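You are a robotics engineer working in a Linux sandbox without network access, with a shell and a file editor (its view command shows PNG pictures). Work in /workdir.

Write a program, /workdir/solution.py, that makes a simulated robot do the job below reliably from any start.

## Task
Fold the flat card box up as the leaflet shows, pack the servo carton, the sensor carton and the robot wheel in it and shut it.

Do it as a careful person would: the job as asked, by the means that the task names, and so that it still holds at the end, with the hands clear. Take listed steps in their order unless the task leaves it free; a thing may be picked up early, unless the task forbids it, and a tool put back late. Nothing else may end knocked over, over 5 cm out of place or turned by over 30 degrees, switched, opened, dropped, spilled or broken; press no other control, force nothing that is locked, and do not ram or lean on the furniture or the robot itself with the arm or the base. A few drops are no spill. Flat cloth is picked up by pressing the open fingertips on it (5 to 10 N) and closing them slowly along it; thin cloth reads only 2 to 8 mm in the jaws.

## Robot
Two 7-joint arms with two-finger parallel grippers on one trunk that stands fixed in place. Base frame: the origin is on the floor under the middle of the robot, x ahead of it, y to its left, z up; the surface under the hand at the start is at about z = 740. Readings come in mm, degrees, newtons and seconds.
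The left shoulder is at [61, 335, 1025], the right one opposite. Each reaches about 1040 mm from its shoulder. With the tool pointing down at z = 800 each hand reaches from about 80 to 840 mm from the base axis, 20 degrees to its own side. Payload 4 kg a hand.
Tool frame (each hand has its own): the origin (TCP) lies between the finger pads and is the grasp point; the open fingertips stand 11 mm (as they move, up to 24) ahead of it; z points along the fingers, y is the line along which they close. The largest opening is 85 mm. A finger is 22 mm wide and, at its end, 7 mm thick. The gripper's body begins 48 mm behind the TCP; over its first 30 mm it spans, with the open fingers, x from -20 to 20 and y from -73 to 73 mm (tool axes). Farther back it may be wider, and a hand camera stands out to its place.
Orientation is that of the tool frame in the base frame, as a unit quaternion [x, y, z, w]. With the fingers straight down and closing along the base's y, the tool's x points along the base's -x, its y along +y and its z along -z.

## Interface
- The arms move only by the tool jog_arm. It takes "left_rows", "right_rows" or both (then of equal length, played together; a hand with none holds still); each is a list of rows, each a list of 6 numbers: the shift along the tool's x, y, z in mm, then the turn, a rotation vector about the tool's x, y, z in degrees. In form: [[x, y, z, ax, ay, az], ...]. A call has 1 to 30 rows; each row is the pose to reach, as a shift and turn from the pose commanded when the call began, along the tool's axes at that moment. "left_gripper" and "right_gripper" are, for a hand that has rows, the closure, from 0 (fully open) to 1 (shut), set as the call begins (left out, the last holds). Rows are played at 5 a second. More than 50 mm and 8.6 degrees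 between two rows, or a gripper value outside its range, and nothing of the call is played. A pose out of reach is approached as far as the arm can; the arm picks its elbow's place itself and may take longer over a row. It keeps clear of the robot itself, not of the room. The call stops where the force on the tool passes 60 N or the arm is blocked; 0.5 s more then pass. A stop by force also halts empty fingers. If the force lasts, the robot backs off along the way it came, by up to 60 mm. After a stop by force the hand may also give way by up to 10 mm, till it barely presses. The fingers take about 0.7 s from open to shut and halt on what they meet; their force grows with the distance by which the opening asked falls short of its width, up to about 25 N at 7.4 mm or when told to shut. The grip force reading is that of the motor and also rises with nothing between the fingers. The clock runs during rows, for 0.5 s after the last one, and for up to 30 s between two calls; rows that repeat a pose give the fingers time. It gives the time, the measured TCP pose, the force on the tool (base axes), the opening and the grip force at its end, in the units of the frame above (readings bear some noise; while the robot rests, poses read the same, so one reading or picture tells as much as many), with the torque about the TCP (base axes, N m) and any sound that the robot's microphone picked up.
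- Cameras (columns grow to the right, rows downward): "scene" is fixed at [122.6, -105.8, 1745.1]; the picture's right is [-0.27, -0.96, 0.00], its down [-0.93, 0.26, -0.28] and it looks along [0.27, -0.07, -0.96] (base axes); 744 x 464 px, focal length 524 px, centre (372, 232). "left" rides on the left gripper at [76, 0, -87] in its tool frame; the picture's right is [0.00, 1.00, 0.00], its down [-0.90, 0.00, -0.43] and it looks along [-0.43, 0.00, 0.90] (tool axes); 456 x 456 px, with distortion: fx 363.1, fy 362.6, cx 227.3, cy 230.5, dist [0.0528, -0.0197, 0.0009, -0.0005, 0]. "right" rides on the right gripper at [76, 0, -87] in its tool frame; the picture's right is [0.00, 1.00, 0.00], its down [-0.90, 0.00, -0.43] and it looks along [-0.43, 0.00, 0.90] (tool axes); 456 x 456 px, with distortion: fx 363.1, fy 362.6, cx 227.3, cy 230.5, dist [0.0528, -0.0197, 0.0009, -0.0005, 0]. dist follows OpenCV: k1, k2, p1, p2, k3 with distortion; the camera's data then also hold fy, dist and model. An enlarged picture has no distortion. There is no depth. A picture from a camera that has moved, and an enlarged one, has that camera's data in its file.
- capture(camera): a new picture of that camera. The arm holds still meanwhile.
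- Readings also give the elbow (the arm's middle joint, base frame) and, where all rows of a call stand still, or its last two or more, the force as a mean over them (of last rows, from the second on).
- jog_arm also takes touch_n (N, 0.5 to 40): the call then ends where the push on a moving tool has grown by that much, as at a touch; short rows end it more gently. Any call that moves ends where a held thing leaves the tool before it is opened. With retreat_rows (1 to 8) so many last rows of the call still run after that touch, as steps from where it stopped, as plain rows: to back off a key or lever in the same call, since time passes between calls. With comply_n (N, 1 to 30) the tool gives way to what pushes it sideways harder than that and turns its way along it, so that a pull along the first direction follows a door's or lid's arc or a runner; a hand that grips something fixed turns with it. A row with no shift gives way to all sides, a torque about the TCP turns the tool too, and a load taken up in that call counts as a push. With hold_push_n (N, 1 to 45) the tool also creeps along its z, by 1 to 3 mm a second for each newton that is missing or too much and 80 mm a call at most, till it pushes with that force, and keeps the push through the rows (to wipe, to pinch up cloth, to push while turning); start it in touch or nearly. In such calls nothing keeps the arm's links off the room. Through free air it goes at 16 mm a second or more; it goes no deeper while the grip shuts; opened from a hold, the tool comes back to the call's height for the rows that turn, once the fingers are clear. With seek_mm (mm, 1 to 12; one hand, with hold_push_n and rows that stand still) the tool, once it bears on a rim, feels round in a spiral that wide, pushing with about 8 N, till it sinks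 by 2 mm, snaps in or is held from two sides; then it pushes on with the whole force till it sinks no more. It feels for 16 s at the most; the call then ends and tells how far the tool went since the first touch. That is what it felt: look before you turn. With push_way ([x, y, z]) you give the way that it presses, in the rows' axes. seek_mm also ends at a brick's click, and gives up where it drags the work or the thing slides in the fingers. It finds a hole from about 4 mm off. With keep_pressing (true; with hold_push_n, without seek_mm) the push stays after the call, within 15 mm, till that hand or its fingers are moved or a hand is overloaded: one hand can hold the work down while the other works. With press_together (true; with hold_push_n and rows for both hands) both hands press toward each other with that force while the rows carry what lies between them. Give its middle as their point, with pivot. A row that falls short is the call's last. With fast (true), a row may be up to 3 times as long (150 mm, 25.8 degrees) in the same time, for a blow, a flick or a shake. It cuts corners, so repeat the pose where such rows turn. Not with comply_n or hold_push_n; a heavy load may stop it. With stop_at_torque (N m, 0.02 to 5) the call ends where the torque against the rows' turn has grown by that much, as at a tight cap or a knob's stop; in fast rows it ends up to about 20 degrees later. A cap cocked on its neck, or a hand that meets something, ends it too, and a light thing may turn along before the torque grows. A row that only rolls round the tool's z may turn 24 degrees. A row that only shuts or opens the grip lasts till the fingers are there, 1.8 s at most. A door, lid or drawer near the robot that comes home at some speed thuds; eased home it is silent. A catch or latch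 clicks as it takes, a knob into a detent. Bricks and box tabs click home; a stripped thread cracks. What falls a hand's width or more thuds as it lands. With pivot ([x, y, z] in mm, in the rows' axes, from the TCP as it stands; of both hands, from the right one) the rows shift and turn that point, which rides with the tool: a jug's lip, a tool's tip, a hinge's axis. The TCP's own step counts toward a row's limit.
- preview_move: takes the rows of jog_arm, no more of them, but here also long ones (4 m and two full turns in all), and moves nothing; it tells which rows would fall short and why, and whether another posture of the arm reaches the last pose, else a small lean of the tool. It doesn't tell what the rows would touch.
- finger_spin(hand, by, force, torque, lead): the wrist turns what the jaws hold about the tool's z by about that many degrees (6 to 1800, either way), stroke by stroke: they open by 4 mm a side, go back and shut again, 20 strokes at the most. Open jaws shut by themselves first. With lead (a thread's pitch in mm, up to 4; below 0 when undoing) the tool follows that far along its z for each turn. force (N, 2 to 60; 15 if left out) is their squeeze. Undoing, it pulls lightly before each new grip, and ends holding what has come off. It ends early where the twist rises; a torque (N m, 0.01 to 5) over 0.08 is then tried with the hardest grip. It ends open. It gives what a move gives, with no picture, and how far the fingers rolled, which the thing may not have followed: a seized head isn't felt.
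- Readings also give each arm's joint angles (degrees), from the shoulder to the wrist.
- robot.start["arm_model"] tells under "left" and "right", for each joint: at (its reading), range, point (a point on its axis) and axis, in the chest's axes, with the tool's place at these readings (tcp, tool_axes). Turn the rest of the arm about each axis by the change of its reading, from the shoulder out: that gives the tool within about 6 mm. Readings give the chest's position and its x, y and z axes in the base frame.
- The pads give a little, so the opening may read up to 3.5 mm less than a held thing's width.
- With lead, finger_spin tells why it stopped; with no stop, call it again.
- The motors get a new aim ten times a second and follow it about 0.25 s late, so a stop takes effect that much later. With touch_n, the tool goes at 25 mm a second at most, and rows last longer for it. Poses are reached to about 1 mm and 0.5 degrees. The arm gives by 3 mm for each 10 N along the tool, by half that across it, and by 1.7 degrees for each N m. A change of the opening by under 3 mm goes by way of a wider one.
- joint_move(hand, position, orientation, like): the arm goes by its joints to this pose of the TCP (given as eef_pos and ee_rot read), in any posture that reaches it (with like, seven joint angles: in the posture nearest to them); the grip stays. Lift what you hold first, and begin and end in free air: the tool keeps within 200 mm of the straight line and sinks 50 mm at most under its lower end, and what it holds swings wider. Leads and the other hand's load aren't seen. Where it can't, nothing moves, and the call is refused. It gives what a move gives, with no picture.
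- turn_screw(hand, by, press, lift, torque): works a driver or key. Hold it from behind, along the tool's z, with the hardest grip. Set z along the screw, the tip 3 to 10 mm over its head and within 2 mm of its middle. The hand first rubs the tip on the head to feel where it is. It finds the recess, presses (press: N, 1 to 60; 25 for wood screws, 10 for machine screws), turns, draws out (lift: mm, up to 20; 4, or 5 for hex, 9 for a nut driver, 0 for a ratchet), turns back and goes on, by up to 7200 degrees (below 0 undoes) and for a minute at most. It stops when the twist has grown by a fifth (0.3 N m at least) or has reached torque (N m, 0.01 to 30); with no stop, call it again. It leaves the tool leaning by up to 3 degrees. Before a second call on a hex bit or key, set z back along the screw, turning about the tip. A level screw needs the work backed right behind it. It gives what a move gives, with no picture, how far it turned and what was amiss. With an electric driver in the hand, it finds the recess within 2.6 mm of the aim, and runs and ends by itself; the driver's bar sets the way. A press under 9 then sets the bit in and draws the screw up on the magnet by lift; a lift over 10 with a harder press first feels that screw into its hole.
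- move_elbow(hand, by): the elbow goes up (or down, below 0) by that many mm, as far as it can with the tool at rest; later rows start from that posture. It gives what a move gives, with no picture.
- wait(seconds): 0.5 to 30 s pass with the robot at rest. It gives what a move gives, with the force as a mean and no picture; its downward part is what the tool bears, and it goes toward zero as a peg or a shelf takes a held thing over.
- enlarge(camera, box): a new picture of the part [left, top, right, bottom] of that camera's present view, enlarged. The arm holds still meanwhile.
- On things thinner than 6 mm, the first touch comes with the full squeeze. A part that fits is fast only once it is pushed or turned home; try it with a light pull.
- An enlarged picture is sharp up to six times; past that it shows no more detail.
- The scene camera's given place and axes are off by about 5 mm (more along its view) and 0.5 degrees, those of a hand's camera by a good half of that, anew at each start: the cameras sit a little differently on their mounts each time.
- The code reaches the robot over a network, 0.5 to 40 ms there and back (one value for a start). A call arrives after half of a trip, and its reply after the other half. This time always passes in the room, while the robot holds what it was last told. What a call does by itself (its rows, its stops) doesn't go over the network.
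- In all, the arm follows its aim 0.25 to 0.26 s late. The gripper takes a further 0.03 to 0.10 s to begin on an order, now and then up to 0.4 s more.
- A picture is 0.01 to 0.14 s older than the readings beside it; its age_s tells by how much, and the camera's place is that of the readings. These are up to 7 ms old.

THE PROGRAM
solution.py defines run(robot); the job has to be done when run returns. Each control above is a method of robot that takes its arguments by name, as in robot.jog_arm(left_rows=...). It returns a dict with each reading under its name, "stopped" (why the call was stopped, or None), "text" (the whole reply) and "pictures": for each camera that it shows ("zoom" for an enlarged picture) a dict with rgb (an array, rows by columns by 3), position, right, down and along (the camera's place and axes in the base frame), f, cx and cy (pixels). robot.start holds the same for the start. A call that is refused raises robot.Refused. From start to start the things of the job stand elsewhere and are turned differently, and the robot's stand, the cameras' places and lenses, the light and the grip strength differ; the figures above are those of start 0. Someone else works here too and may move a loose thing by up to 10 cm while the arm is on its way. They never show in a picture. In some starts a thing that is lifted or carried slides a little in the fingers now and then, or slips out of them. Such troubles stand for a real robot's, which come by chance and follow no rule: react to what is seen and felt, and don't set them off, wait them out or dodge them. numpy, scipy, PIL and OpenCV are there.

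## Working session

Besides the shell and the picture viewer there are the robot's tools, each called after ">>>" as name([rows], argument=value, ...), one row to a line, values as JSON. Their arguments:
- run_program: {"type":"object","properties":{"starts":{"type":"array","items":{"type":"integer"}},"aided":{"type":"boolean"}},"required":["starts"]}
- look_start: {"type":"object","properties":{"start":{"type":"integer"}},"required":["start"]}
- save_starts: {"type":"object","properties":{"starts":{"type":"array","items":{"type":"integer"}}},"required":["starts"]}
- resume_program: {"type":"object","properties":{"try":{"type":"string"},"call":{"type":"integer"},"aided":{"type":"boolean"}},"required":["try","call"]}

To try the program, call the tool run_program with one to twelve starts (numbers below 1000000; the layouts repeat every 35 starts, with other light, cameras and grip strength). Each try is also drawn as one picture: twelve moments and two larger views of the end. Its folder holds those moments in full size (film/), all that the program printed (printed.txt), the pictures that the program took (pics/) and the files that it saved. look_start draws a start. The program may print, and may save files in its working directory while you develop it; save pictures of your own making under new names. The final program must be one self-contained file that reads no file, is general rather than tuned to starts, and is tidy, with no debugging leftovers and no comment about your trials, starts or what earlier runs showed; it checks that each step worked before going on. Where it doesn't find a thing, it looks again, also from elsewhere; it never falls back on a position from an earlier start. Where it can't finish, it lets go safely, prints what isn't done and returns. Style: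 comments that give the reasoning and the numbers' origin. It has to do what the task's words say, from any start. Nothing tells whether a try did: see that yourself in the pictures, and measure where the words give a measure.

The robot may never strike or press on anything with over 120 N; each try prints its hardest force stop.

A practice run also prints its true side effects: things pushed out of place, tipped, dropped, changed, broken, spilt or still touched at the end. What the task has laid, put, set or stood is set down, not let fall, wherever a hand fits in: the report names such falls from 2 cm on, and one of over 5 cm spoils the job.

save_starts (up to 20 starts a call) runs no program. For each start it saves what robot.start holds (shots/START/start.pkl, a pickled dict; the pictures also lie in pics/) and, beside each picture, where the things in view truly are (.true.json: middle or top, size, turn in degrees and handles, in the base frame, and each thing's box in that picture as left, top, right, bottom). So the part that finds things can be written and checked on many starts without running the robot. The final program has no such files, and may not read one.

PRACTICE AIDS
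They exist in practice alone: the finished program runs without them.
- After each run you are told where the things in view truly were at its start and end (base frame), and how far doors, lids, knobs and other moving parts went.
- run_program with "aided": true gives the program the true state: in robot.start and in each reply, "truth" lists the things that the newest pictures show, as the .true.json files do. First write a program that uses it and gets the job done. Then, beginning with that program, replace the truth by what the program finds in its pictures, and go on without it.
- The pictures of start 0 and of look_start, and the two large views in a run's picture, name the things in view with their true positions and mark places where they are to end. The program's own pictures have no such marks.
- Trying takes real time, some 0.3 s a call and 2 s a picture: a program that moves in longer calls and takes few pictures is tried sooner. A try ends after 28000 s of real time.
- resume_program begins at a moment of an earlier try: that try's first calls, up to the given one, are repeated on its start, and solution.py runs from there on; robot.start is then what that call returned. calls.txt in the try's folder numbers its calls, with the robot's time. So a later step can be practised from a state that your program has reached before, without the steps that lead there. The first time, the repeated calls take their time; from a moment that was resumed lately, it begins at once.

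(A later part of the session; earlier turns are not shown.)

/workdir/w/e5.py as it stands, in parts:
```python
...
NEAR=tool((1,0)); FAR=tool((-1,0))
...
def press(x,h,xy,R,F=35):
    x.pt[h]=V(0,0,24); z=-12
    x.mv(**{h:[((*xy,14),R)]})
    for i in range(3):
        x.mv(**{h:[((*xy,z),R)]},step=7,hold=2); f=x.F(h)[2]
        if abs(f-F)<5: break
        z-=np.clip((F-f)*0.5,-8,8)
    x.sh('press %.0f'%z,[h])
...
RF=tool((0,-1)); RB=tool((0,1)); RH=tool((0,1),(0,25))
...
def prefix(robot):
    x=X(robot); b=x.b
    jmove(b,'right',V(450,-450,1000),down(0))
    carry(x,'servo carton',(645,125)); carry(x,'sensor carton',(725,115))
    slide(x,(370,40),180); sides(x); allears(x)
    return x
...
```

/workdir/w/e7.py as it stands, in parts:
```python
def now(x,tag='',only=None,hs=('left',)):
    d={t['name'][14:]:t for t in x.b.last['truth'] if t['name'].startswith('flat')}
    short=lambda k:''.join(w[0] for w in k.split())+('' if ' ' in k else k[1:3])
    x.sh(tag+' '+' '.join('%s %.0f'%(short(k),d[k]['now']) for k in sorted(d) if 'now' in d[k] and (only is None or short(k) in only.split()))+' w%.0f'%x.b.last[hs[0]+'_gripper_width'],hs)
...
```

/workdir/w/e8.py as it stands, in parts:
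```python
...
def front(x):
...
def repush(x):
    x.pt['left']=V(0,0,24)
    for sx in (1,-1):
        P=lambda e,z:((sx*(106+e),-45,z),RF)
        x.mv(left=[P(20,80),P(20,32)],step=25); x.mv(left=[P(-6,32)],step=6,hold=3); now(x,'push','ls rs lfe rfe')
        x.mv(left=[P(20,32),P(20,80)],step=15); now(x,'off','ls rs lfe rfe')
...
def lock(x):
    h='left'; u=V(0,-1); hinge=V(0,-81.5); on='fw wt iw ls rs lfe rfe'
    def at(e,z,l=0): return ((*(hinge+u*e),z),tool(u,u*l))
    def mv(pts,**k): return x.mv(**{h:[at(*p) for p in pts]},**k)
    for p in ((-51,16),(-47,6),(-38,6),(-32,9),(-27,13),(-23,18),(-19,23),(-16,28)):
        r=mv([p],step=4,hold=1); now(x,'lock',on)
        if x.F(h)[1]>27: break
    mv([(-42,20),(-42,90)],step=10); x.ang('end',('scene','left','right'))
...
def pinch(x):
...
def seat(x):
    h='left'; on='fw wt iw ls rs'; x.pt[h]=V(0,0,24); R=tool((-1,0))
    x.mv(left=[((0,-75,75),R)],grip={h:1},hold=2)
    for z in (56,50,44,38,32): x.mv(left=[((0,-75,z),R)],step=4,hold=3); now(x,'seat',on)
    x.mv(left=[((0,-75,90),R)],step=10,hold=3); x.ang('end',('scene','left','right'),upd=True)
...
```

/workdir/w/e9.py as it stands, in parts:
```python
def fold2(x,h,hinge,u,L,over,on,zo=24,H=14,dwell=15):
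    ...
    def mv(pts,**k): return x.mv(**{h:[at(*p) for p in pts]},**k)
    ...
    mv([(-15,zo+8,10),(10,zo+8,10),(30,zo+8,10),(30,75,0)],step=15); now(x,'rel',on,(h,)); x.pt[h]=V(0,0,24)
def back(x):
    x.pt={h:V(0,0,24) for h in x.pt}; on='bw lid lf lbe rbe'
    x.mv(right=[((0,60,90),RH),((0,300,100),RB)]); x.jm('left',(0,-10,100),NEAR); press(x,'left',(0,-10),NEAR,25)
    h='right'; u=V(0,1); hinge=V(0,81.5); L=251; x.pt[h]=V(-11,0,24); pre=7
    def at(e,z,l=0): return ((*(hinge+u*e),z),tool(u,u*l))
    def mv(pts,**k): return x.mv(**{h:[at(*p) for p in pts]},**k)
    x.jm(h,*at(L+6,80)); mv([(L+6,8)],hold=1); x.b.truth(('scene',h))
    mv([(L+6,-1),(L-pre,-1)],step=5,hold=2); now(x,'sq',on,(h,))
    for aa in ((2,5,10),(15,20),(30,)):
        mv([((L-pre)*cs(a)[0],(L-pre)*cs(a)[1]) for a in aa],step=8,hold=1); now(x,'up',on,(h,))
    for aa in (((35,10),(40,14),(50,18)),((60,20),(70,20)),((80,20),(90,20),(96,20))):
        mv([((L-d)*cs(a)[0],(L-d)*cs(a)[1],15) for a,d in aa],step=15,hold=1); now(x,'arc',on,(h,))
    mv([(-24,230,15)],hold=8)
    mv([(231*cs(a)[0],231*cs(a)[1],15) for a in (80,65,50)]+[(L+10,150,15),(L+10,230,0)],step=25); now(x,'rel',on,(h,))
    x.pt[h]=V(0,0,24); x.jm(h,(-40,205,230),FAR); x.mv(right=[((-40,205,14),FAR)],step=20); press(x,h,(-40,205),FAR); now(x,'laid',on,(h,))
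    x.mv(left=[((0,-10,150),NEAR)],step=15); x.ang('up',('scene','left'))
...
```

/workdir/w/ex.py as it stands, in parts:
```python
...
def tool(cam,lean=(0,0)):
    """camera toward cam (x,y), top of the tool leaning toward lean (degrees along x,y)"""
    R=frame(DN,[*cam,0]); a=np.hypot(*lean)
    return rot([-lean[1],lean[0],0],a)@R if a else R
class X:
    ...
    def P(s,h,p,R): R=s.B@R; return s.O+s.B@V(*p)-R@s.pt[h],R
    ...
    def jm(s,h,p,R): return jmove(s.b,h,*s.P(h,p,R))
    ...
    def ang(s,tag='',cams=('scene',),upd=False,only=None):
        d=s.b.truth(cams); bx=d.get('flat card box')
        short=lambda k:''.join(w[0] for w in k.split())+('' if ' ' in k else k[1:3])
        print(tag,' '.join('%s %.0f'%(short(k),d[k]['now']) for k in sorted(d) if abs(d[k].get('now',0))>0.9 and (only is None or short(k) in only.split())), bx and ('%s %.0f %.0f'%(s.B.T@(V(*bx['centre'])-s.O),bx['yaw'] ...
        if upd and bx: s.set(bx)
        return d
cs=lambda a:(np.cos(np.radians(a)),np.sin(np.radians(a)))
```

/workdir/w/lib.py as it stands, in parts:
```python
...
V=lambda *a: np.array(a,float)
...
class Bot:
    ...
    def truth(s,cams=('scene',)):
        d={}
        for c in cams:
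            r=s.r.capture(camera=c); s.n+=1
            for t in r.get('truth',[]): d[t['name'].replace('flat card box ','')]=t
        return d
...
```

>>> resume_program(try="038_start2", call=154, aided=true)

```text
start 2: the program ran to its end; ended at 390 s after 35 calls; force stops 0; side effects: kit servo on the floor; kit box lid is still touched; picture: runs/039_start2/film.png
truly, at the start (base frame, mm): flat card box middle [425.0, -216.0, 741.0], turned -177.0 degrees; servo carton middle [411.0, 88.0, 752.0], turned 141.0 degrees; flat card box inside top [425.0, -217.0, 743.0], turned -177.0 degrees; sensor carton middle [248.0, -61.0, 750.0], turned -115.0 degrees; robot wheel middle [561.0, 141.0, 750.0], turned 131.0 degrees; flat card box left side middle [543.0, -210.0, 741.0], turned to 0.0 degrees (shut 90.0, open 0.0); box leaflet middle [697.0, -174.0, 873.0], turned -86.0 degrees; flat card box left back ear middle [548.0, -317.0, 741.0], turned to 0.0 degrees (shut 90.0, open 0.0); flat card box back wall middle [430.0, -324.0, 741.0], turned to -0.0 degrees (shut 90.0, open 0.0); flat card box left front ear middle [538.0, -103.0, 741.0], turned to -0.0 degrees (shut 90.0, open 0.0); flat card box front wall middle [420.0, -107.0, 741.0], turned to -0.0 degrees (shut 90.0, open 0.0); flat card box wall top middle [419.0, -78.0, 741.0], turned to -0.0 degrees (shut 90.0, open 0.0); flat card box right side middle [307.0, -221.0, 741.0], turned to 0.0 degrees (shut 90.0, open 0.0); flat card box lid middle [435.0, -427.0, 741.0], turned to 0.0 degrees (shut 90.0, open 0.0); flat card box left lid wing middle [543.0, -425.0, 741.0], turned to 0.0 degrees (shut 90.0, open 0.0); flat card box right back ear middle [312.0, -329.0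, 741.0], turned to 0.0 degrees (shut 90.0, open 0.0)
truly, at the end (base frame, mm): flat card box middle [394.0, 7.0, 742.0], turned -179.0 degrees; sensor carton middle [725.0, 114.0, 750.0], turned -90.0 degrees; robot wheel middle [561.0, 141.0, 750.0], turned 131.0 degrees; flat card box lid middle [398.0, -205.0, 741.0], turned to 0.9 degrees (shut 90.0, open 0.0); flat card box left lid wing middle [505.0, -206.0, 742.0], turned to 0.8 degrees (shut 90.0, open 0.0); flat card box right lid wing middle [313.0, -209.0, 762.0], turned to 96.3 degrees (shut 90.0, open 0.0); flat card box back wall middle [396.0, -102.0, 742.0], turned to -1.1 degrees (shut 90.0, open 0.0); flat card box lid flap middle [399.0, -303.0, 742.0], turned to 1.1 degrees (shut 90.0, open 0.0); flat card box right back ear middle [334.0, -75.0, 768.0], turned to 85.3 degrees (shut 90.0, open 0.0); flat card box right side middle [303.0, 5.0, 769.0], turned to 91.2 degrees (shut 90.0, open 0.0); box leaflet middle [697.0, -174.0, 873.0], turned -86.0 degrees; flat card box inner wall middle [393.0, 81.0, 768.0], turned to 85.3 degrees (shut 90.0, open 0.0); flat card box wall top middle [393.0, 85.0, 794.0], turned to 93.9 degrees (shut 90.0, open 0.0); flat card box front wall middle [392.0, 89.0, 768.0], turned to 89.5 degrees (shut 90.0, open 0.0)
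truly, parts that move: flat card box left side turns from 90 (shut) to 0 (open) degrees: 0 at the start, 0 to 90 on the way, 90 at the end; flat card box left back ear turns from 90 (shut) to 0 (open) degrees: 0 at the start, 0 to 82.4 on the way, 82.3 at the end; flat card box back wall turns from 90 (shut) to 0 (open) degrees: -0 at the start, -1.1 to 9.4 on the way, -1.1 at the end; flat card box left front ear turns from 90 (shut) to 0 (open) degrees: -0 at the start, -0 to 90.1 on the way, 89.6 at the end; flat card box front wall turns from 90 (shut) to 0 (open) degrees: -0 at the start, -0 to 90.5 on the way, 89.5 at the end; flat card box wall top turns from 90 (shut) to 0 (open) degrees: -0 at the start, -0 to 94.1 on the way, 93.9 at the end; flat card box right side turns from 90 (shut) to 0 (open) degrees: 0 at the start, 0 to 91.2 on the way, 91.2 at the end; flat card box lid turns from 90 (shut) to 0 (open) degrees: 0 at the start, -0.1 to 50.7 on the way, 0.9 at the end
 bw 0 lbe 82 lid 12 lf 4 rbe 85 w0 t333 r [  1.4 329.6  43.9] F[-0.7 15.8  4.2]
#165 up bw 0 lbe 82 lid 23 lf 7 rbe 85 w0 t335 r [  1.2 315.9  84.4] F[1.4 9.8 3. ]
#166 up bw 2 lbe 82 lid 34 lf 6 rbe 85 w0 t337 r [  0.7 293.6 122.2] F[0.7 3.9 2.4]
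#167 arc bw 9 lbe 82 lid 51 lf 4 rbe 85 w0 t339 r [  2.5 232.5 180.5] F[-0.4  2.3  0.4]
#168 arc bw 0 lbe 82 lid 14 lf 1 rbe 85 w0 t341 r [ -0.4 159.4 218.3] F[-1.8 -0.3 -0.4]
#169 arc bw 0 lbe 82 lid 14 lf 1 rbe 85 w0 t343 r [  0.8  57.2 230. ] F[-0.7 -0.2  0. ]
#171 rel bw 0 lbe 82 lid 14 lf 1 rbe 85 w0 t350 r [  1.  342.6 229.2] F[ 0.2  0.5 -0.7]
#175 press -12 t360 r [-38.7 205.2   2.2] F[ 8.5  1.9 34.3]
#175 laid bw -0 lbe 82 lid 0 lf 1 rbe 85 w0 t360 r [-38.7 205.2   2.2] F[ 8.5  1.9 34.3]
#178 up fw 90 iw 85 lbe 82 lfe 90 ls 90 lf 1 rbe 85 rfe 90 rs 91 wt 94 [0.1 3.  2. ] -179 0
#183 sq bw -1 lid 1 rlw 0 w0 t370 l [127.5 205.9  -0.2] F[10.6 -1.   3.4]
#184 up bw -1 lid 1 rlw 40 w0 t373 l [116.3 205.2  28.4] F[ 8.5 -0.6  1. ]
#185 off bw -1 lid 1 rlw 16 w0 t376 l [124.4 204.5   4.2] F[-0.4 -0.1  0.5]
#186 90 bw -1 lid 1 rlw 77 w0 t379 l [ 89.  206.3  24.9] F[ 3.5 -1.2  0.9]
#187 over bw -1 lid 1 rlw 170 w0 t385 l [ 47.8 206.3   8.5] F[ 3.7 -0.8  4.7]
#188 rel bw -1 lid 1 rlw 96 w0 t389 l [118.2 205.8  75. ] F[-0.  -0.7 -0.7]
#189    >> ['left hand out of reach, approached as far as the arm can: row 2 (row 2: the arm would meet the other arm; short by 42.0 mm and 0.0 degrees)']
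Traceback (most recent call last):
  File "solution.py", line 359, in run
    try: _run(t)
         ~~~~^^^
  File "solution.py", line 330, in run
    x=prefix(robot); x.b.truth(); repush(x); front(x); lock(x); pinch(x); seat(x); back(x); wings(x)
                                                                                            ~~~~~^^^
  File "solution.py", line 324, in wings
    x.mv(left=[((40,205,75),NEAR)]); press(x,'left',(40,205),NEAR); x.mv(right=[((-40,205,75),FAR)])
    ~~~~^^^^^^^^^^^^^^^^^^^^^^^^^^^
  File "solution.py", line 126, in mv
    return s.b.play(paths,grip,**kw)
           ~~~~~~~~^^^^^^^^^^^^^^^^^
  File "solution.py", line 31, in play
    if 'out of reach' in r['text'] or 'blocked' in r['text']: raise Exception(str((r['left_joint angles'],r['right_joint angles'])))
                                                              ^^^^^^^^^^^^^^^^^^^^^^^^^^^^^^^^^^^^^^^^^^^^^^^^^^^^^^^^^^^^^^^^^^^^^^
Exception: ([55.7, 49.6, -18.8, 72.6, 17.0, 60.3, 102.3], [11.2, 38.7, -11.8, 115.6, 16.6, 26.8, -34.3])
```

```bash
cd /workdir
python3 - <<'E'
s=open('w/e9.py').read()
i=s.index('def back(x)')
s=s[:i]+'''
def tray(t,y,z):
    c,s=cs(t); y-=81.5; z-=1.5
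    return 81.5+y*c+z*s,1.5-y*s+z*c
def back(x):
    x.pt={h:V(0,0,24) for h in x.pt}; on='bw lid lbe rbe'; R=tool((0,1),(0,35))
    x.mv(right=[((0,55,75),RH),((0,110,75),R)]); press(x,'right',(0,103),R)
    h='left'; x.pt[h]=V(-11,0,24); P=lambda t,e:((0,*tray(t,-83-e,22)),RF)
    x.jm(h,(0,-100,90),RF); x.mv(left=[P(0,8)]); x.b.truth()
    x.mv(left=[P(0,-6)],step=5,hold=1); now(x,'sq',on)
    for tt in ((3,8,15,22,30),(40,50,60),(70,80,88,92)):
        x.mv(left=[P(t,-6) for t in tt],step=12,hold=2); now(x,'arc',on)
    x.mv(left=[P(t,-6) for t in (92,92,92,92,85,75,65,55,47)]+[P(47,25)],step=15); x.ang('rel',('scene','left'))
    x.pt[h]=V(0,0,24)
    x.mv(right=[((0,130,40),R),((0,200,75),RB),((-55,215,75),FAR)]); press(x,'right',(-55,215),FAR); x.ang('lid',('scene','right'))
def wings(x):
    x.mv(left=[((100,-20,200),tool((1,-1))),((170,100,170),NEAR),((170,215,75),NEAR)])
    fold2(x,'left',(87.3,215),(1,0),44.4,180,'rlw lid bw')
    x.mv(right=[((-55,215,75),FAR),((-140,215,75),FAR)]); x.mv(left=[((55,205,75),NEAR)]); press(x,'left',(55,205),NEAR)
    fold2(x,'right',(-87.3,215),(-1,0),44.4,180,'llw lid bw')
    x.mv(right=[((-100,330,90),tool((-1,1))),((20,350,90),RB)])
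    fold2(x,'right',(20,287.7),(0,1),44.8,120,'lf lid bw')
    x.mv(left=[((55,205,75),NEAR),((170,100,200),NEAR),((100,-20,220),tool((1,-1))),((0,-10,200),RF)]); x.ang('end',('scene','left','right'))
def lower(x):
    h='left'; on='bw lid'
    x.mv(right=[((0,200,90),RB)]); press(x,'right',(0,200),RB,15); x.b.truth(('scene','left'))
    x.mv(left=[((0,*tray(t,-79,57)),RF) for t in (60,50,40,30,20,10,0)]+[((0,-79,48),RF)],step=15,hold=1); now(x,'down',on)
    x.mv(right=[((0,200,130),RB)],step=12,hold=1); now(x,'lid',on)
    x.mv(left=[((0,-79,130),RF)],step=12,hold=2); x.ang('end',('scene','left','right'),upd=True)
def run(robot):
    x=prefix(robot); x.b.truth(); repush(x); front(x); lock(x); pinch(x); seat(x); back(x); wings(x); lower(x)
'''
open('w/e9.py','w').write(s)
E
w/mk.sh "w/lib.py w/ex.py w/e5.py w/e7.py w/e8.py w/e9.py" 038_start2 154
```

```text
(no output)
```

>>> resume_program(try="038_start2", call=154, aided=true)

```text
start 2: the program ran to its end; ended at 351 s after 20 calls; force stops 0; side effects: kit servo on the floor; kit box lid is still touched; picture: runs/040_start2/film.png
truly, at the start (base frame, mm): flat card box middle [425.0, -216.0, 741.0], turned -177.0 degrees; servo carton middle [411.0, 88.0, 752.0], turned 141.0 degrees; flat card box inside top [425.0, -217.0, 743.0], turned -177.0 degrees; sensor carton middle [248.0, -61.0, 750.0], turned -115.0 degrees; robot wheel middle [561.0, 141.0, 750.0], turned 131.0 degrees; flat card box left side middle [543.0, -210.0, 741.0], turned to 0.0 degrees (shut 90.0, open 0.0); box leaflet middle [697.0, -174.0, 873.0], turned -86.0 degrees; flat card box left back ear middle [548.0, -317.0, 741.0], turned to 0.0 degrees (shut 90.0, open 0.0); flat card box back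 wall middle [430.0, -324.0, 741.0], turned to -0.0 degrees (shut 90.0, open 0.0); flat card box left front ear middle [538.0, -103.0, 741.0], turned to -0.0 degrees (shut 90.0, open 0.0); flat card box front wall middle [420.0, -107.0, 741.0], turned to -0.0 degrees (shut 90.0, open 0.0); flat card box wall top middle [419.0, -78.0, 741.0], turned to -0.0 degrees (shut 90.0, open 0.0); flat card box right side middle [307.0, -221.0, 741.0], turned to 0.0 degrees (shut 90.0, open 0.0); flat card box lid middle [435.0, -427.0, 741.0], turned to 0.0 degrees (shut 90.0, open 0.0); flat card box left lid wing middle [543.0, -425.0, 741.0], turned to 0.0 degrees (shut 90.0, open 0.0); flat card box right back ear middle [312.0, -329.0, 741.0], turned to 0.0 degrees (shut 90.0, open 0.0)
truly, at the end (base frame, mm): flat card box middle [388.0, -7.0, 785.0], turned -179.0 degrees; sensor carton middle [725.0, 114.0, 750.0], turned -90.0 degrees; robot wheel middle [561.0, 141.0, 750.0], turned 131.0 degrees; flat card box lid middle [392.0, -205.0, 741.0], turned to 0.1 degrees (shut 90.0, open 0.0); flat card box left lid wing middle [500.0, -206.0, 742.0], turned to 0.8 degrees (shut 90.0, open 0.0); flat card box lid flap middle [395.0, -304.0, 742.0], turned to 0.4 degrees (shut 90.0, open 0.0); flat card box left back ear middle [452.0, -88.0, 764.0], turned to 84.4 degrees (shut 90.0, open 0.0); flat card box back wall middle [390.0, -102.0, 741.0], turned to 32.4 degrees (shut 90.0, open 0.0); flat card box right side middle [297.0, -23.0, 808.0], turned to 90.3 degrees (shut 90.0, open 0.0); flat card box right lid wing middle [285.0, -211.0, 742.0], turned to 0.6 degrees (shut 90.0, open 0.0); flat card box right back ear middle [328.0, -90.0, 765.0], turned to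 85.9 degrees (shut 90.0, open 0.0); flat card box left side middle [480.0, -19.0, 808.0], turned to 89.3 degrees (shut 90.0, open 0.0); flat card box wall top middle [387.0, 31.0, 872.0], turned to 90.2 degrees (shut 90.0, open 0.0); flat card box front wall middle [387.0, 48.0, 852.0], turned to 89.5 degrees (shut 90.0, open 0.0); box leaflet middle [697.0, -174.0, 873.0], turned -86.0 degrees
truly, parts that move: flat card box left side turns from 90 (shut) to 0 (open) degrees: 0 at the start, 0 to 90 on the way, 89.3 at the end; flat card box left back ear turns from 90 (shut) to 0 (open) degrees: 0 at the start, 0 to 94.2 on the way, 84.4 at the end; flat card box back wall turns from 90 (shut) to 0 (open) degrees: -0 at the start, -0 to 90.6 on the way, 32.4 at the end; flat card box left front ear turns from 90 (shut) to 0 (open) degrees: -0 at the start, -0 to 90.2 on the way, 89.6 at the end; flat card box front wall turns from 90 (shut) to 0 (open) degrees: -0 at the start, -0 to 90.5 on the way, 89.5 at the end; flat card box wall top turns from 90 (shut) to 0 (open) degrees: -0 at the start, -0 to 94.1 on the way, 90.2 at the end; flat card box right side turns from 90 (shut) to 0 (open) degrees: 0 at the start, 0 to 91.2 on the way, 90.3 at the end; flat card box lid turns from 90 (shut) to 0 (open) degrees: 0 at the start, -0.3 to 0.7 on the way, 0.1 at the end
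#154 end fw 90 iw 85 lbe 82 lfe 90 ls 90 rbe 85 rs 91 wt 94 [0. 1. 1.] -179 0
#158 press -4 t317 r [  0.1 101.9   8.4] F[ 2.7 -1.2 34.7]
#162 sq bw 0 lbe 82 lid 0 rbe 85 w0 t324 l [  0.7 -80.2  19.7] F[-0.1 -4.2 -0.1]
#163 arc bw 30 lbe 84 lid 0 rbe 86 w0 t327 l [  0.6 -49.   98.9] F[-0.2 -6.5  3.2]
#164 arc bw 60 lbe 88 lid 0 rbe 88 w0 t330 l [  0.6  18.1 152.5] F[ 2.5 -4.3  7.4]
#165 arc bw 91 lbe 94 lid 1 rbe 94 w0 t333 l [  0.1 107.7 165.7] F[ 0.  -4.   7.4]
#168 rel bw 33 fw 90 iw 89 lbe 84 lfe 90 ls 89 rbe 86 rs 90 wt 90 [ 0.3 16.  46. ] -179 33
#171 press -12 t344 r [-53.6 215.3   2.2] F[ 7.1  2.2 32.9]
#173 lid bw 32 fw 90 iw 89 lbe 84 ls 89 rbe 86 rs 90 wt 90 [ 0.3 16.  45. ] -179 32
#174    >> ['left hand out of reach, approached as far as the arm can: row 12 (row 12: joint 6, 7 at its end (1 is at the shoulder); short by 20.0 mm and 7.0 degrees)']
Traceback (most recent call last):
  File "solution.py", line 364, in run
    try: _run(t)
         ~~~~^^^
  File "solution.py", line 335, in run
    x=prefix(robot); x.b.truth(); repush(x); front(x); lock(x); pinch(x); seat(x); back(x); wings(x); lower(x)
                                                                                            ~~~~~^^^
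  File "solution.py", line 321, in wings
    x.mv(left=[((100,-20,200),tool((1,-1))),((170,100,170),NEAR),((170,215,75),NEAR)])
    ~~~~^^^^^^^^^^^^^^^^^^^^^^^^^^^^^^^^^^^^^^^^^^^^^^^^^^^^^^^^^^^^^^^^^^^^^^^^^^^^^^
  File "solution.py", line 126, in mv
    return s.b.play(paths,grip,**kw)
           ~~~~~~~~^^^^^^^^^^^^^^^^^
  File "solution.py", line 31, in play
    if 'out of reach' in r['text'] or 'blocked' in r['text']: raise Exception(str((r['left_joint angles'],r['right_joint angles'])))
                                                              ^^^^^^^^^^^^^^^^^^^^^^^^^^^^^^^^^^^^^^^^^^^^^^^^^^^^^^^^^^^^^^^^^^^^^^
Exception: ([108.2, 77.7, 120.5, 99.2, -71.2, 117.1, -175.4], [-3.2, 43.2, -30.9, 113.6, 39.6, 34.0, -53.8])
```

```bash
cd /workdir && python3 - <<'E'
s=open('w/e9.py').read()
s=s.replace("x.mv(left=[((100,-20,200),tool((1,-1))),((170,100,170),NEAR),((170,215,75),NEAR)])","x.jm('left',(140,150,190),NEAR); x.mv(left=[((140,215,75),NEAR)])")
s=s.replace("x.mv(right=[((-100,330,90),tool((-1,1))),((20,350,90),RB)])","x.mv(right=[((-140,300,110),FAR)]); x.jm('right',(20,350,110),RB)")
s=s.replace("x.mv(left=[((55,205,75),NEAR),((170,100,200),NEAR),((100,-20,220),tool((1,-1))),((0,-10,200),RF)])","x.mv(left=[((55,205,75),NEAR),((55,150,200),NEAR)]); x.jm('left',(0,-10,200),RF)")
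s=s.replace("for t in (60,50,40,30,20,10,0)","for t in (45,35,28,20,10,0)")
open('w/e9.py','w').write(s)
E
w/mk.sh "w/lib.py w/ex.py w/e5.py w/e7.py w/e8.py w/e9.py" 040_start2 173
```

```text
(no output)
```

>>> resume_program(try="040_start2", call=173, aided=true)

```text
start 2: the program ran to its end; ended at 467 s after 53 calls; force stops 0; side effects: kit servo on the floor; picture: runs/041_start2/film.png
truly, at the start (base frame, mm): flat card box middle [425.0, -216.0, 741.0], turned -177.0 degrees; servo carton middle [411.0, 88.0, 752.0], turned 141.0 degrees; flat card box inside top [425.0, -217.0, 743.0], turned -177.0 degrees; sensor carton middle [248.0, -61.0, 750.0], turned -115.0 degrees; robot wheel middle [561.0, 141.0, 750.0], turned 131.0 degrees; flat card box left side middle [543.0, -210.0, 741.0], turned to 0.0 degrees (shut 90.0, open 0.0); box leaflet middle [697.0, -174.0, 873.0], turned -86.0 degrees; flat card box left back ear middle [548.0, -317.0, 741.0], turned to 0.0 degrees (shut 90.0, open 0.0); flat card box back wall middle [430.0, -324.0, 741.0], turned to -0.0 degrees (shut 90.0, open 0.0); flat card box left front ear middle [538.0, -103.0, 741.0], turned to -0.0 degrees (shut 90.0, open 0.0); flat card box front wall middle [420.0, -107.0, 741.0], turned to -0.0 degrees (shut 90.0, open 0.0); flat card box wall top middle [419.0, -78.0, 741.0], turned to -0.0 degrees (shut 90.0, open 0.0); flat card box right side middle [307.0, -221.0, 741.0], turned to 0.0 degrees (shut 90.0, open 0.0); flat card box lid middle [435.0, -427.0, 741.0], turned to 0.0 degrees (shut 90.0, open 0.0); flat card box left lid wing middle [543.0, -425.0, 741.0], turned to 0.0 degrees (shut 90.0, open 0.0); flat card box right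 back ear middle [312.0, -329.0, 741.0], turned to 0.0 degrees (shut 90.0, open 0.0)
truly, at the end (base frame, mm): flat card box middle [386.0, 7.0, 741.0], turned -178.0 degrees; flat card box inside top [386.0, 6.0, 743.0], turned -178.0 degrees; sensor carton middle [725.0, 114.0, 750.0], turned -90.0 degrees; robot wheel middle [561.0, 141.0, 750.0], turned 131.0 degrees; flat card box wall top middle [383.0, 86.0, 795.0], turned to 90.3 degrees (shut 90.0, open 0.0); flat card box inner wall middle [384.0, 82.0, 768.0], turned to 88.9 degrees (shut 90.0, open 0.0); flat card box front wall middle [383.0, 89.0, 768.0], turned to 89.5 degrees (shut 90.0, open 0.0); flat card box lid middle [394.0, -203.0, 749.0], turned to -0.6 degrees (shut 90.0, open 0.0); flat card box right lid wing middle [310.0, -209.0, 769.0], turned to 97.8 degrees (shut 90.0, open 0.0); flat card box left lid wing middle [478.0, -203.0, 769.0], turned to 98.2 degrees (shut 90.0, open 0.0); flat card box lid flap middle [397.0, -286.0, 773.0], turned to 69.3 degrees (shut 90.0, open 0.0); flat card box left side middle [478.0, 11.0, 768.0], turned to 89.3 degrees (shut 90.0, open 0.0); flat card box right side middle [295.0, 4.0, 768.0], turned to 90.2 degrees (shut 90.0, open 0.0); flat card box back wall middle [390.0, -101.0, 743.0], turned to 3.4 degrees (shut 90.0, open 0.0); flat card box right back ear middle [327.0, -76.0, 768.0], turned to 85.1 degrees (shut 90.0, open 0.0); flat card box left back ear middle [452.0, -72.0, 768.0], turned to 82.3 degrees (shut 90.0, open 0.0)
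truly, parts that move: flat card box left side turns from 90 (shut) to 0 (open) degrees: 0 at the start, 0 to 90 on the way, 89.3 at the end; flat card box left back ear turns from 90 (shut) to 0 (open) degrees: 0 at the start, 0 to 94.2 on the way, 82.3 at the end; flat card box back wall turns from 90 (shut) to 0 (open) degrees: -0 at the start, -0 to 90.6 on the way, 3.4 at the end; flat card box left front ear turns from 90 (shut) to 0 (open) degrees: -0 at the start, -0 to 90.2 on the way, 89.6 at the end; flat card box front wall turns from 90 (shut) to 0 (open) degrees: -0 at the start, -0 to 90.5 on the way, 89.5 at the end; flat card box wall top turns from 90 (shut) to 0 (open) degrees: -0 at the start, -0 to 94.1 on the way, 90.3 at the end; flat card box right side turns from 90 (shut) to 0 (open) degrees: 0 at the start, 0 to 91.2 on the way, 90.2 at the end; flat card box lid turns from 90 (shut) to 0 (open) degrees: 0 at the start, -0.6 to 0.7 on the way, -0.6 at the end
#173 lid bw 32 fw 90 iw 89 lbe 84 ls 89 rbe 86 rs 90 wt 90 [ 0.3 16.  45. ] -179 32
#179 sq bw 32 lid 0 rlw 1 w0 t362 l [130.6 216.1  -0.1] F[12.1 -0.3  3.3]
#180 up bw 32 lid 0 rlw 40 w0 t366 l [118.9 215.2  28.7] F[ 8.5 -1.3  1.3]
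#181 off bw 32 lid 0 rlw 16 w0 t368 l [127.2 215.    2.3] F[3.2 0.  0. ]
#182 90 bw 32 lid 0 rlw 79 w0 t371 l [ 90.1 215.7  25.3] F[ 3.5 -0.5  1.3]
#183 over bw 32 lid 0 rlw 172 w0 t377 l [ 47.8 216.4   7.6] F[ 0.9 -0.1  4.8]
#184 rel bw 32 lid 0 rlw 98 w0 t380 l [116.1 216.3  75.6] F[-0.3 -0.2  0.6]
#189 press -18 t386 l [ 53.2 205.7   2.2] F[  4.  -11.9  33.4]
#193 sq bw 32 llw 5 lid 0 w0 t390 r [-133.4  215.7    3.3] F[-20.8   3.    0.1]
#194 up bw 32 llw 54 lid 0 w0 t393 r [-116.  215.   32.] F[-8.9  1.1  4.6]
#195 off bw 32 llw 28 lid 0 w0 t396 r [-128.9  214.4    5.5] F[-3.5  0.1  0.3]
#196 90 bw 32 llw 88 lid 0 w0 t399 r [-90.9 214.4  24.8] F[-5.6 -1.6 -1.5]
#197 over bw 32 llw 172 lid 0 w0 t405 r [-50.6 215.4   7.8] F[-0.7  0.8  9.1]
#198 rel bw 32 llw 98 lid 0 w0 t409 r [-119.3  214.8   75.4] F[0.5 0.5 1.5]
#204 sq bw 31 lid 0 lf 0 w0 t419 r [ 18.6 334.3  -0.1] F[-2.3 29.9  3.5]
#205 up bw 31 lid 0 lf 59 w0 t423 r [ 18.6 313.9  29.6] F[-1.1  3.6  0.8]
#206 off bw 31 lid 0 lf 28 w0 t425 r [ 19.6 329.3   3.9] F[-0.   4.4  1.2]
#207 90 bw 31 lid 0 lf 93 w0 t428 r [ 19.9 289.4  23.6] F[-0.1  6.  -0.4]
#208 over bw 31 lid 0 lf 124 w0 t433 r [ 20.  269.6  33.4] F[0.6 2.7 0.7]
#209 rel bw 31 lid 0 lf 69 w0 t436 r [ 17.9 318.1  74.1] F[1.2 0.2 0.6]
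#214 end bw 31 fw 90 iw 89 lbe 84 llw 98 ls 89 lf 69 rbe 86 rlw 98 rs 90 wt 90 [ 1.2 13.  43. ] -178 31
#218 press -4 t458 r [ -0.8 200.4   2.4] F[ 2.6  2.9 15.9]
#221 down bw -0 lid 0 w0 t462 l [  0.1 -78.8  55.5] F[ 3.1 -0.4 16.4]
#222 lid bw 3 lid -0 w0 t465 l [ -0.  -78.7  55.5] F[ 2.7 -1.1 16.2]
#226 end bw 3 fw 90 iw 89 lbe 82 llw 98 ls 89 lf 69 rbe 85 rlw 98 rs 90 wt 90 [2. 2. 1.] -178 0
```

```bash
cd /workdir
cat >> w/e9.py <<'E'
def lower(x):
    on='bw lid'; x.pt['right']=V(11,0,24); x.pt['left']=V(0,0,24)
    Rp=lambda a,e=0:((0,81.5+115*cs(a)[0],3+e+115*cs(a)[1]),RB)
    Lp=lambda t,e=0:((0,tray(t,-80,57)[0],tray(t,-80,57)[1]+e),RF)
    x.mv(right=[Rp(0,80),Rp(0,1)],left=[Lp(31,30),Lp(31,8)],step=20); x.b.truth(('scene','left'))
    x.mv(right=[Rp(a) for a in (0,7,14,21,27)],left=[Lp(27-a) for a in (0,7,14,21,27)],step=10,hold=1); now(x,'down',on,('left','right'))
    x.mv(right=[Rp(27,20),Rp(27,120)],left=[Lp(0),Lp(0,70)],step=15); x.ang('end',('scene','left','right'),upd=True)
def lidpt(lam,r,e=0):
    c,s=cs(lam); return 81.5-r*c+(1.5+e)*s,54.7+r*s+(1.5+e)*c
def close(x):
    on='bw lid lf llw rlw ls rs'; hs=('left','right'); RL=tool((0,-1),(0,-40)); RR=tool((0,1),(0,25)); RT=tool((0,-1),(0,-15))
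    x.pt={'left':V(11,0,24),'right':V(-11,0,24)}
    def C(b,e=0):
        c,s=cs(b); return ((0,81.5+207*c-15*cs(25)[1]+e,1.5+207*s-15*cs(25)[0]),RR)
    x.mv(left=[((0,-78,80),RL),((0,-78,62),RL)],right=[((0,290,220),RR),C(24,20)])
    x.mv(left=[((0,-78,45),RL)],step=6,hold=1); x.b.truth(('scene','right')); now(x,'hold',on,hs)
    x.mv(right=[C(b,-3) for b in (26,35,45,55,65)],step=15,hold=1); now(x,'65',on,hs)
    x.mv(right=[((0,81.5+r*cs(b)[0]+1.5,1.5+r*cs(b)[1]),RR) for b,r in ((72,175),(80,155),(90,135))],step=12,hold=1); now(x,'90',on,hs)
    for pts in (((75,75),(60,65)),((48,55),(35,48))):
        x.mv(right=[((0,*lidpt(*p)),RR) for p in pts],step=8,hold=1); now(x,'lid',on,hs)
    x.mv(left=[((0,-82,66),RL),((0,-135,100),RL)],step=12); x.pt['left']=V(-11,0,24); now(x,'free',on,hs)
    x.mv(left=[((0,-110,105),RT)],right=[((0,*lidpt(20,45)),RR)],step=8,hold=1); now(x,'20',on,hs)
    for p in ((-80,97),(-70,88),(-61,84)):
        x.mv(left=[((0,*p),RT)],step=6,hold=1); now(x,'tuck',on,hs)
    x.mv(left=[((0,-65,64),RT)],right=[((0,*lidpt(7,45)),RR)],step=4,hold=1); now(x,'in',on,hs)
    x.mv(left=[((0,-85,70),RT),((0,-85,120),RT),((0,-50,110),RT)],step=12); now(x,'off',on,hs)
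    x.mv(left=[((0,-50,52),RT)],right=[((0,*lidpt(-4,45)),RR)],step=8,hold=8); now(x,'shut',on,hs)
    x.mv(left=[((0,-50,70),RT),((0,-80,140),RT)],right=[((0,45,70),RR),((0,80,140),RR)],step=15,hold=5); x.ang('end',('scene','left','right'),upd=True)
def run(robot):
    x=prefix(robot); x.b.truth(); repush(x); front(x); lock(x); pinch(x); seat(x); back(x); wings(x); lower(x); close(x)
E
w/mk.sh "w/lib.py w/ex.py w/e5.py w/e7.py w/e8.py w/e9.py" 041_start2 214
```

```text
(no output)
```

>>> resume_program(try="041_start2", call=214, aided=true)

```text
start 2: the program ran to its end; ended at 495 s after 28 calls; force stops 0; side effects: kit servo on the floor; picture: runs/042_start2/film.png
truly, at the start (base frame, mm): flat card box middle [425.0, -216.0, 741.0], turned -177.0 degrees; servo carton middle [411.0, 88.0, 752.0], turned 141.0 degrees; flat card box inside top [425.0, -217.0, 743.0], turned -177.0 degrees; sensor carton middle [248.0, -61.0, 750.0], turned -115.0 degrees; robot wheel middle [561.0, 141.0, 750.0], turned 131.0 degrees; flat card box left side middle [543.0, -210.0, 741.0], turned to 0.0 degrees (shut 90.0, open 0.0); box leaflet middle [697.0, -174.0, 873.0], turned -86.0 degrees; flat card box left back ear middle [548.0, -317.0, 741.0], turned to 0.0 degrees (shut 90.0, open 0.0); flat card box back wall middle [430.0, -324.0, 741.0], turned to -0.0 degrees (shut 90.0, open 0.0); flat card box left front ear middle [538.0, -103.0, 741.0], turned to -0.0 degrees (shut 90.0, open 0.0); flat card box front wall middle [420.0, -107.0, 741.0], turned to -0.0 degrees (shut 90.0, open 0.0); flat card box wall top middle [419.0, -78.0, 741.0], turned to -0.0 degrees (shut 90.0, open 0.0); flat card box right side middle [307.0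, -221.0, 741.0], turned to 0.0 degrees (shut 90.0, open 0.0); flat card box lid middle [435.0, -427.0, 741.0], turned to 0.0 degrees (shut 90.0, open 0.0); flat card box left lid wing middle [543.0, -425.0, 741.0], turned to 0.0 degrees (shut 90.0, open 0.0); flat card box right back ear middle [312.0, -329.0, 741.0], turned to 0.0 degrees (shut 90.0, open 0.0)
truly, at the end (base frame, mm): flat card box middle [385.0, 7.0, 741.0], turned -178.0 degrees; sensor carton middle [725.0, 114.0, 750.0], turned -90.0 degrees; robot wheel middle [561.0, 141.0, 750.0], turned 131.0 degrees; flat card box wall top middle [382.0, 85.0, 794.0], turned to 90.7 degrees (shut 90.0, open 0.0); flat card box back wall middle [389.0, -76.0, 768.0], turned to 87.8 degrees (shut 90.0, open 0.0); flat card box front wall middle [382.0, 89.0, 768.0], turned to 89.5 degrees (shut 90.0, open 0.0); flat card box inner wall middle [382.0, 81.0, 768.0], turned to 88.5 degrees (shut 90.0, open 0.0); flat card box lid flap middle [382.0, 77.0, 766.0], turned to 85.1 degrees (shut 90.0, open 0.0); flat card box lid middle [385.0, 0.0, 791.0], turned to 94.7 degrees (shut 90.0, open 0.0); flat card box right lid wing middle [301.0, -1.0, 771.0], turned to 97.6 degrees (shut 90.0, open 0.0); flat card box left lid wing middle [469.0, 6.0, 771.0], turned to 98.0 degrees (shut 90.0, open 0.0); flat card box right side middle [294.0, 3.0, 768.0], turned to 90.1 degrees (shut 90.0, open 0.0); flat card box left side middle [477.0, 11.0, 768.0], turned to 89.7 degrees (shut 90.0, open 0.0); box leaflet middle [697.0, -174.0, 873.0], turned -86.0 degrees
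truly, parts that move: flat card box left side turns from 90 (shut) to 0 (open) degrees: 0 at the start, 0 to 89.7 on the way, 89.7 at the end; flat card box left back ear turns from 90 (shut) to 0 (open) degrees: 0 at the start, 0 to 90.2 on the way, 89.5 at the end; flat card box back wall turns from 90 (shut) to 0 (open) degrees: -0 at the start, -0 to 90.5 on the way, 87.8 at the end; flat card box left front ear turns from 90 (shut) to 0 (open) degrees: -0 at the start, -0 to -0 on the way, -0 at the end; flat card box front wall turns from 90 (shut) to 0 (open) degrees: -0 at the start, -0 to 90.5 on the way, 89.5 at the end; flat card box wall top turns from 90 (shut) to 0 (open) degrees: -0 at the start, -0 to 90.7 on the way, 90.7 at the end; flat card box right side turns from 90 (shut) to 0 (open) degrees: 0 at the start, 0 to 90.3 on the way, 90.1 at the end; flat card box lid turns from 90 (shut) to 0 (open) degrees: 0 at the start, -1 to 94.7 on the way, 94.7 at the end
#214 end bw 31 fw 90 iw 89 lbe 84 llw 98 ls 89 lf 69 rbe 86 rlw 98 rs 90 wt 90 [ 1.2 13.  43. ] -178 31
#218 down bw 28 lid -1 w0 t458 l [  0.1 -80.1  57. ] F[-0.1 -0.4  0. ] r [ -0.6 184.5  56.4] F[0.2 0.3 0.8]
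#222 end bw 28 fw 90 iw 89 lbe 83 llw 98 ls 89 lid -1 lf 69 rbe 85 rlw 98 rs 90 wt 90 [2. 1. 1.] -178 0
#226 hold bw 28 llw 98 ls 89 lid -1 lf 69 rlw 98 rs 90 w0 t465 l [ -1.4 -76.7  55.2] F[ 1.9 -2.7 27.4] r [ -0.7 285.1  74.8] F[ 0.2  0.4 -0.2]
#227 65 bw 64 llw 98 ls 89 lid 3 lf 69 rlw 98 rs 90 w0 t468 l [ -1.5 -76.7  55.2] F[ 1.1 -2.2 27.7] r [  0.8 159.4 176.4] F[ 0.3  1.2 -0.8]
#228 90 bw 87 llw 98 ls 89 lid 6 lf 69 rlw 98 rs 90 w0 t471 l [ -1.5 -76.6  55.1] F[ 1.9 -1.1 27. ] r [ -0.4  81.7 136.1] F[-0.5  0.4 -0.8]
#229 lid bw 90 llw 98 ls 89 lid 29 lf 69 rlw 98 rs 90 w0 t473 l [ -1.5 -76.6  55.1] F[ 1.5 -1.9 27.1] r [ -0.2  50.6 112.5] F[-1.4  1.7  1.1]
#230 lid bw 90 llw 98 ls 89 lid 52 lf 69 rlw 98 rs 90 w0 t474 l [ -1.6 -76.6  55.1] F[ 1.  -1.4 27.4] r [-0.4 43.4 84.9] F[-0.4  1.7  1.6]
#231 free bw 90 llw 98 ls 89 lid 51 lf 69 rlw 98 rs 90 w0 t476 l [   0.6 -118.7  114.9] F[-0.7  0.7  0. ] r [-0.6 43.2 84.9] F[0.  0.9 2.3]
#232 20 bw 90 llw 98 ls 89 lid 67 lf 69 rlw 98 rs 90 w0 t479 l [   0.5 -110.1  105.3] F[ 0.4 -0.6 -0.3] r [-0.7 38.7 73.7] F[-0.4 -0.8  5.8]
#233 tuck bw 90 llw 98 ls 89 lid 67 lf 69 rlw 98 rs 90 w0 t480 l [  0.5 -79.7  97.8] F[ 0.5 -0.  -0.6] r [-0.7 38.7 73.5] F[ 0.2 -0.1  5.7]
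#234 tuck bw 89 llw 98 ls 89 lid 71 lf 94 rlw 98 rs 90 w0 t482 l [  0.2 -70.6  87. ] F[-0.3 -2.6  0.5] r [-0.7 39.8 72.9] F[0.8 1.  4.2]
#235 tuck bw 88 llw 98 ls 89 lid 73 lf 115 rlw 98 rs 90 w0 t483 l [  0.  -61.7  82.8] F[-0.9 -4.3  0. ] r [-0.8 40.6 72. ] F[0.5 2.4 3.6]
#236 in bw 90 llw 98 ls 89 lid 78 lf 116 rlw 98 rs 90 w0 t485 l [  0.2 -66.4  63.6] F[-0.8 -3.4  0.5] r [-1.  37.4 69. ] F[ 1.8  3.6 19.9]
#237 off bw 90 llw 98 ls 90 lid 92 lf 88 rlw 98 rs 90 w0 t488 l [ -0.2 -51.9 109.7] F[ 0.2 -0.5  0.1] r [-0.8 36.3 63.9] F[-0.1  0.6  6.6]
#238 shut bw 90 llw 98 ls 90 lid 92 lf 88 rlw 98 rs 90 w0 t491 l [  0.3 -50.6  54.2] F[ 2.6 -0.9  9.9] r [-1.  36.2 63.4] F[ 2.2  2.5 23.6]
#242 end bw 88 fw 90 iw 88 lbe 90 llw 98 ls 90 lid 95 lf 85 rbe 90 rlw 98 rs 90 wt 91 [1. 1. 1.] -178 0
```

View /workdir/runs/042_start2/film.png

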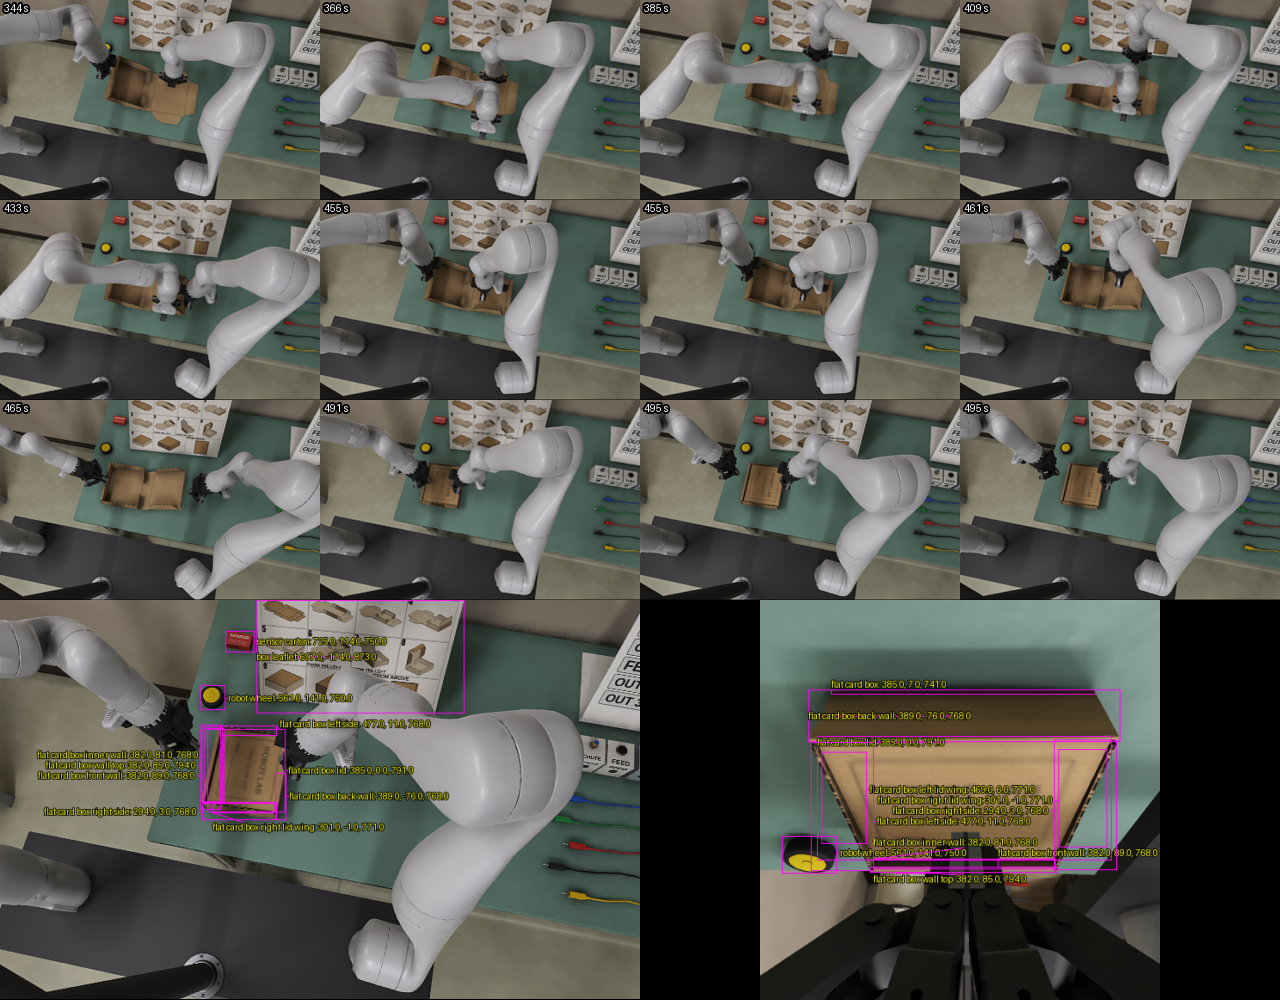

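```bash
cd /workdir
ls runs/042_start2/pics
```

```text
268_right.json
268_right.png
270_scene.json
270_scene.png
271_left.json
271_left.png
274_scene.json
274_scene.png
275_left.json
275_left.png
276_right.json
276_right.png
279_scene.json
279_scene.png
280_right.json
280_right.png
295_scene.json
295_scene.png
296_left.json
296_left.png
297_right.json
297_right.png
```

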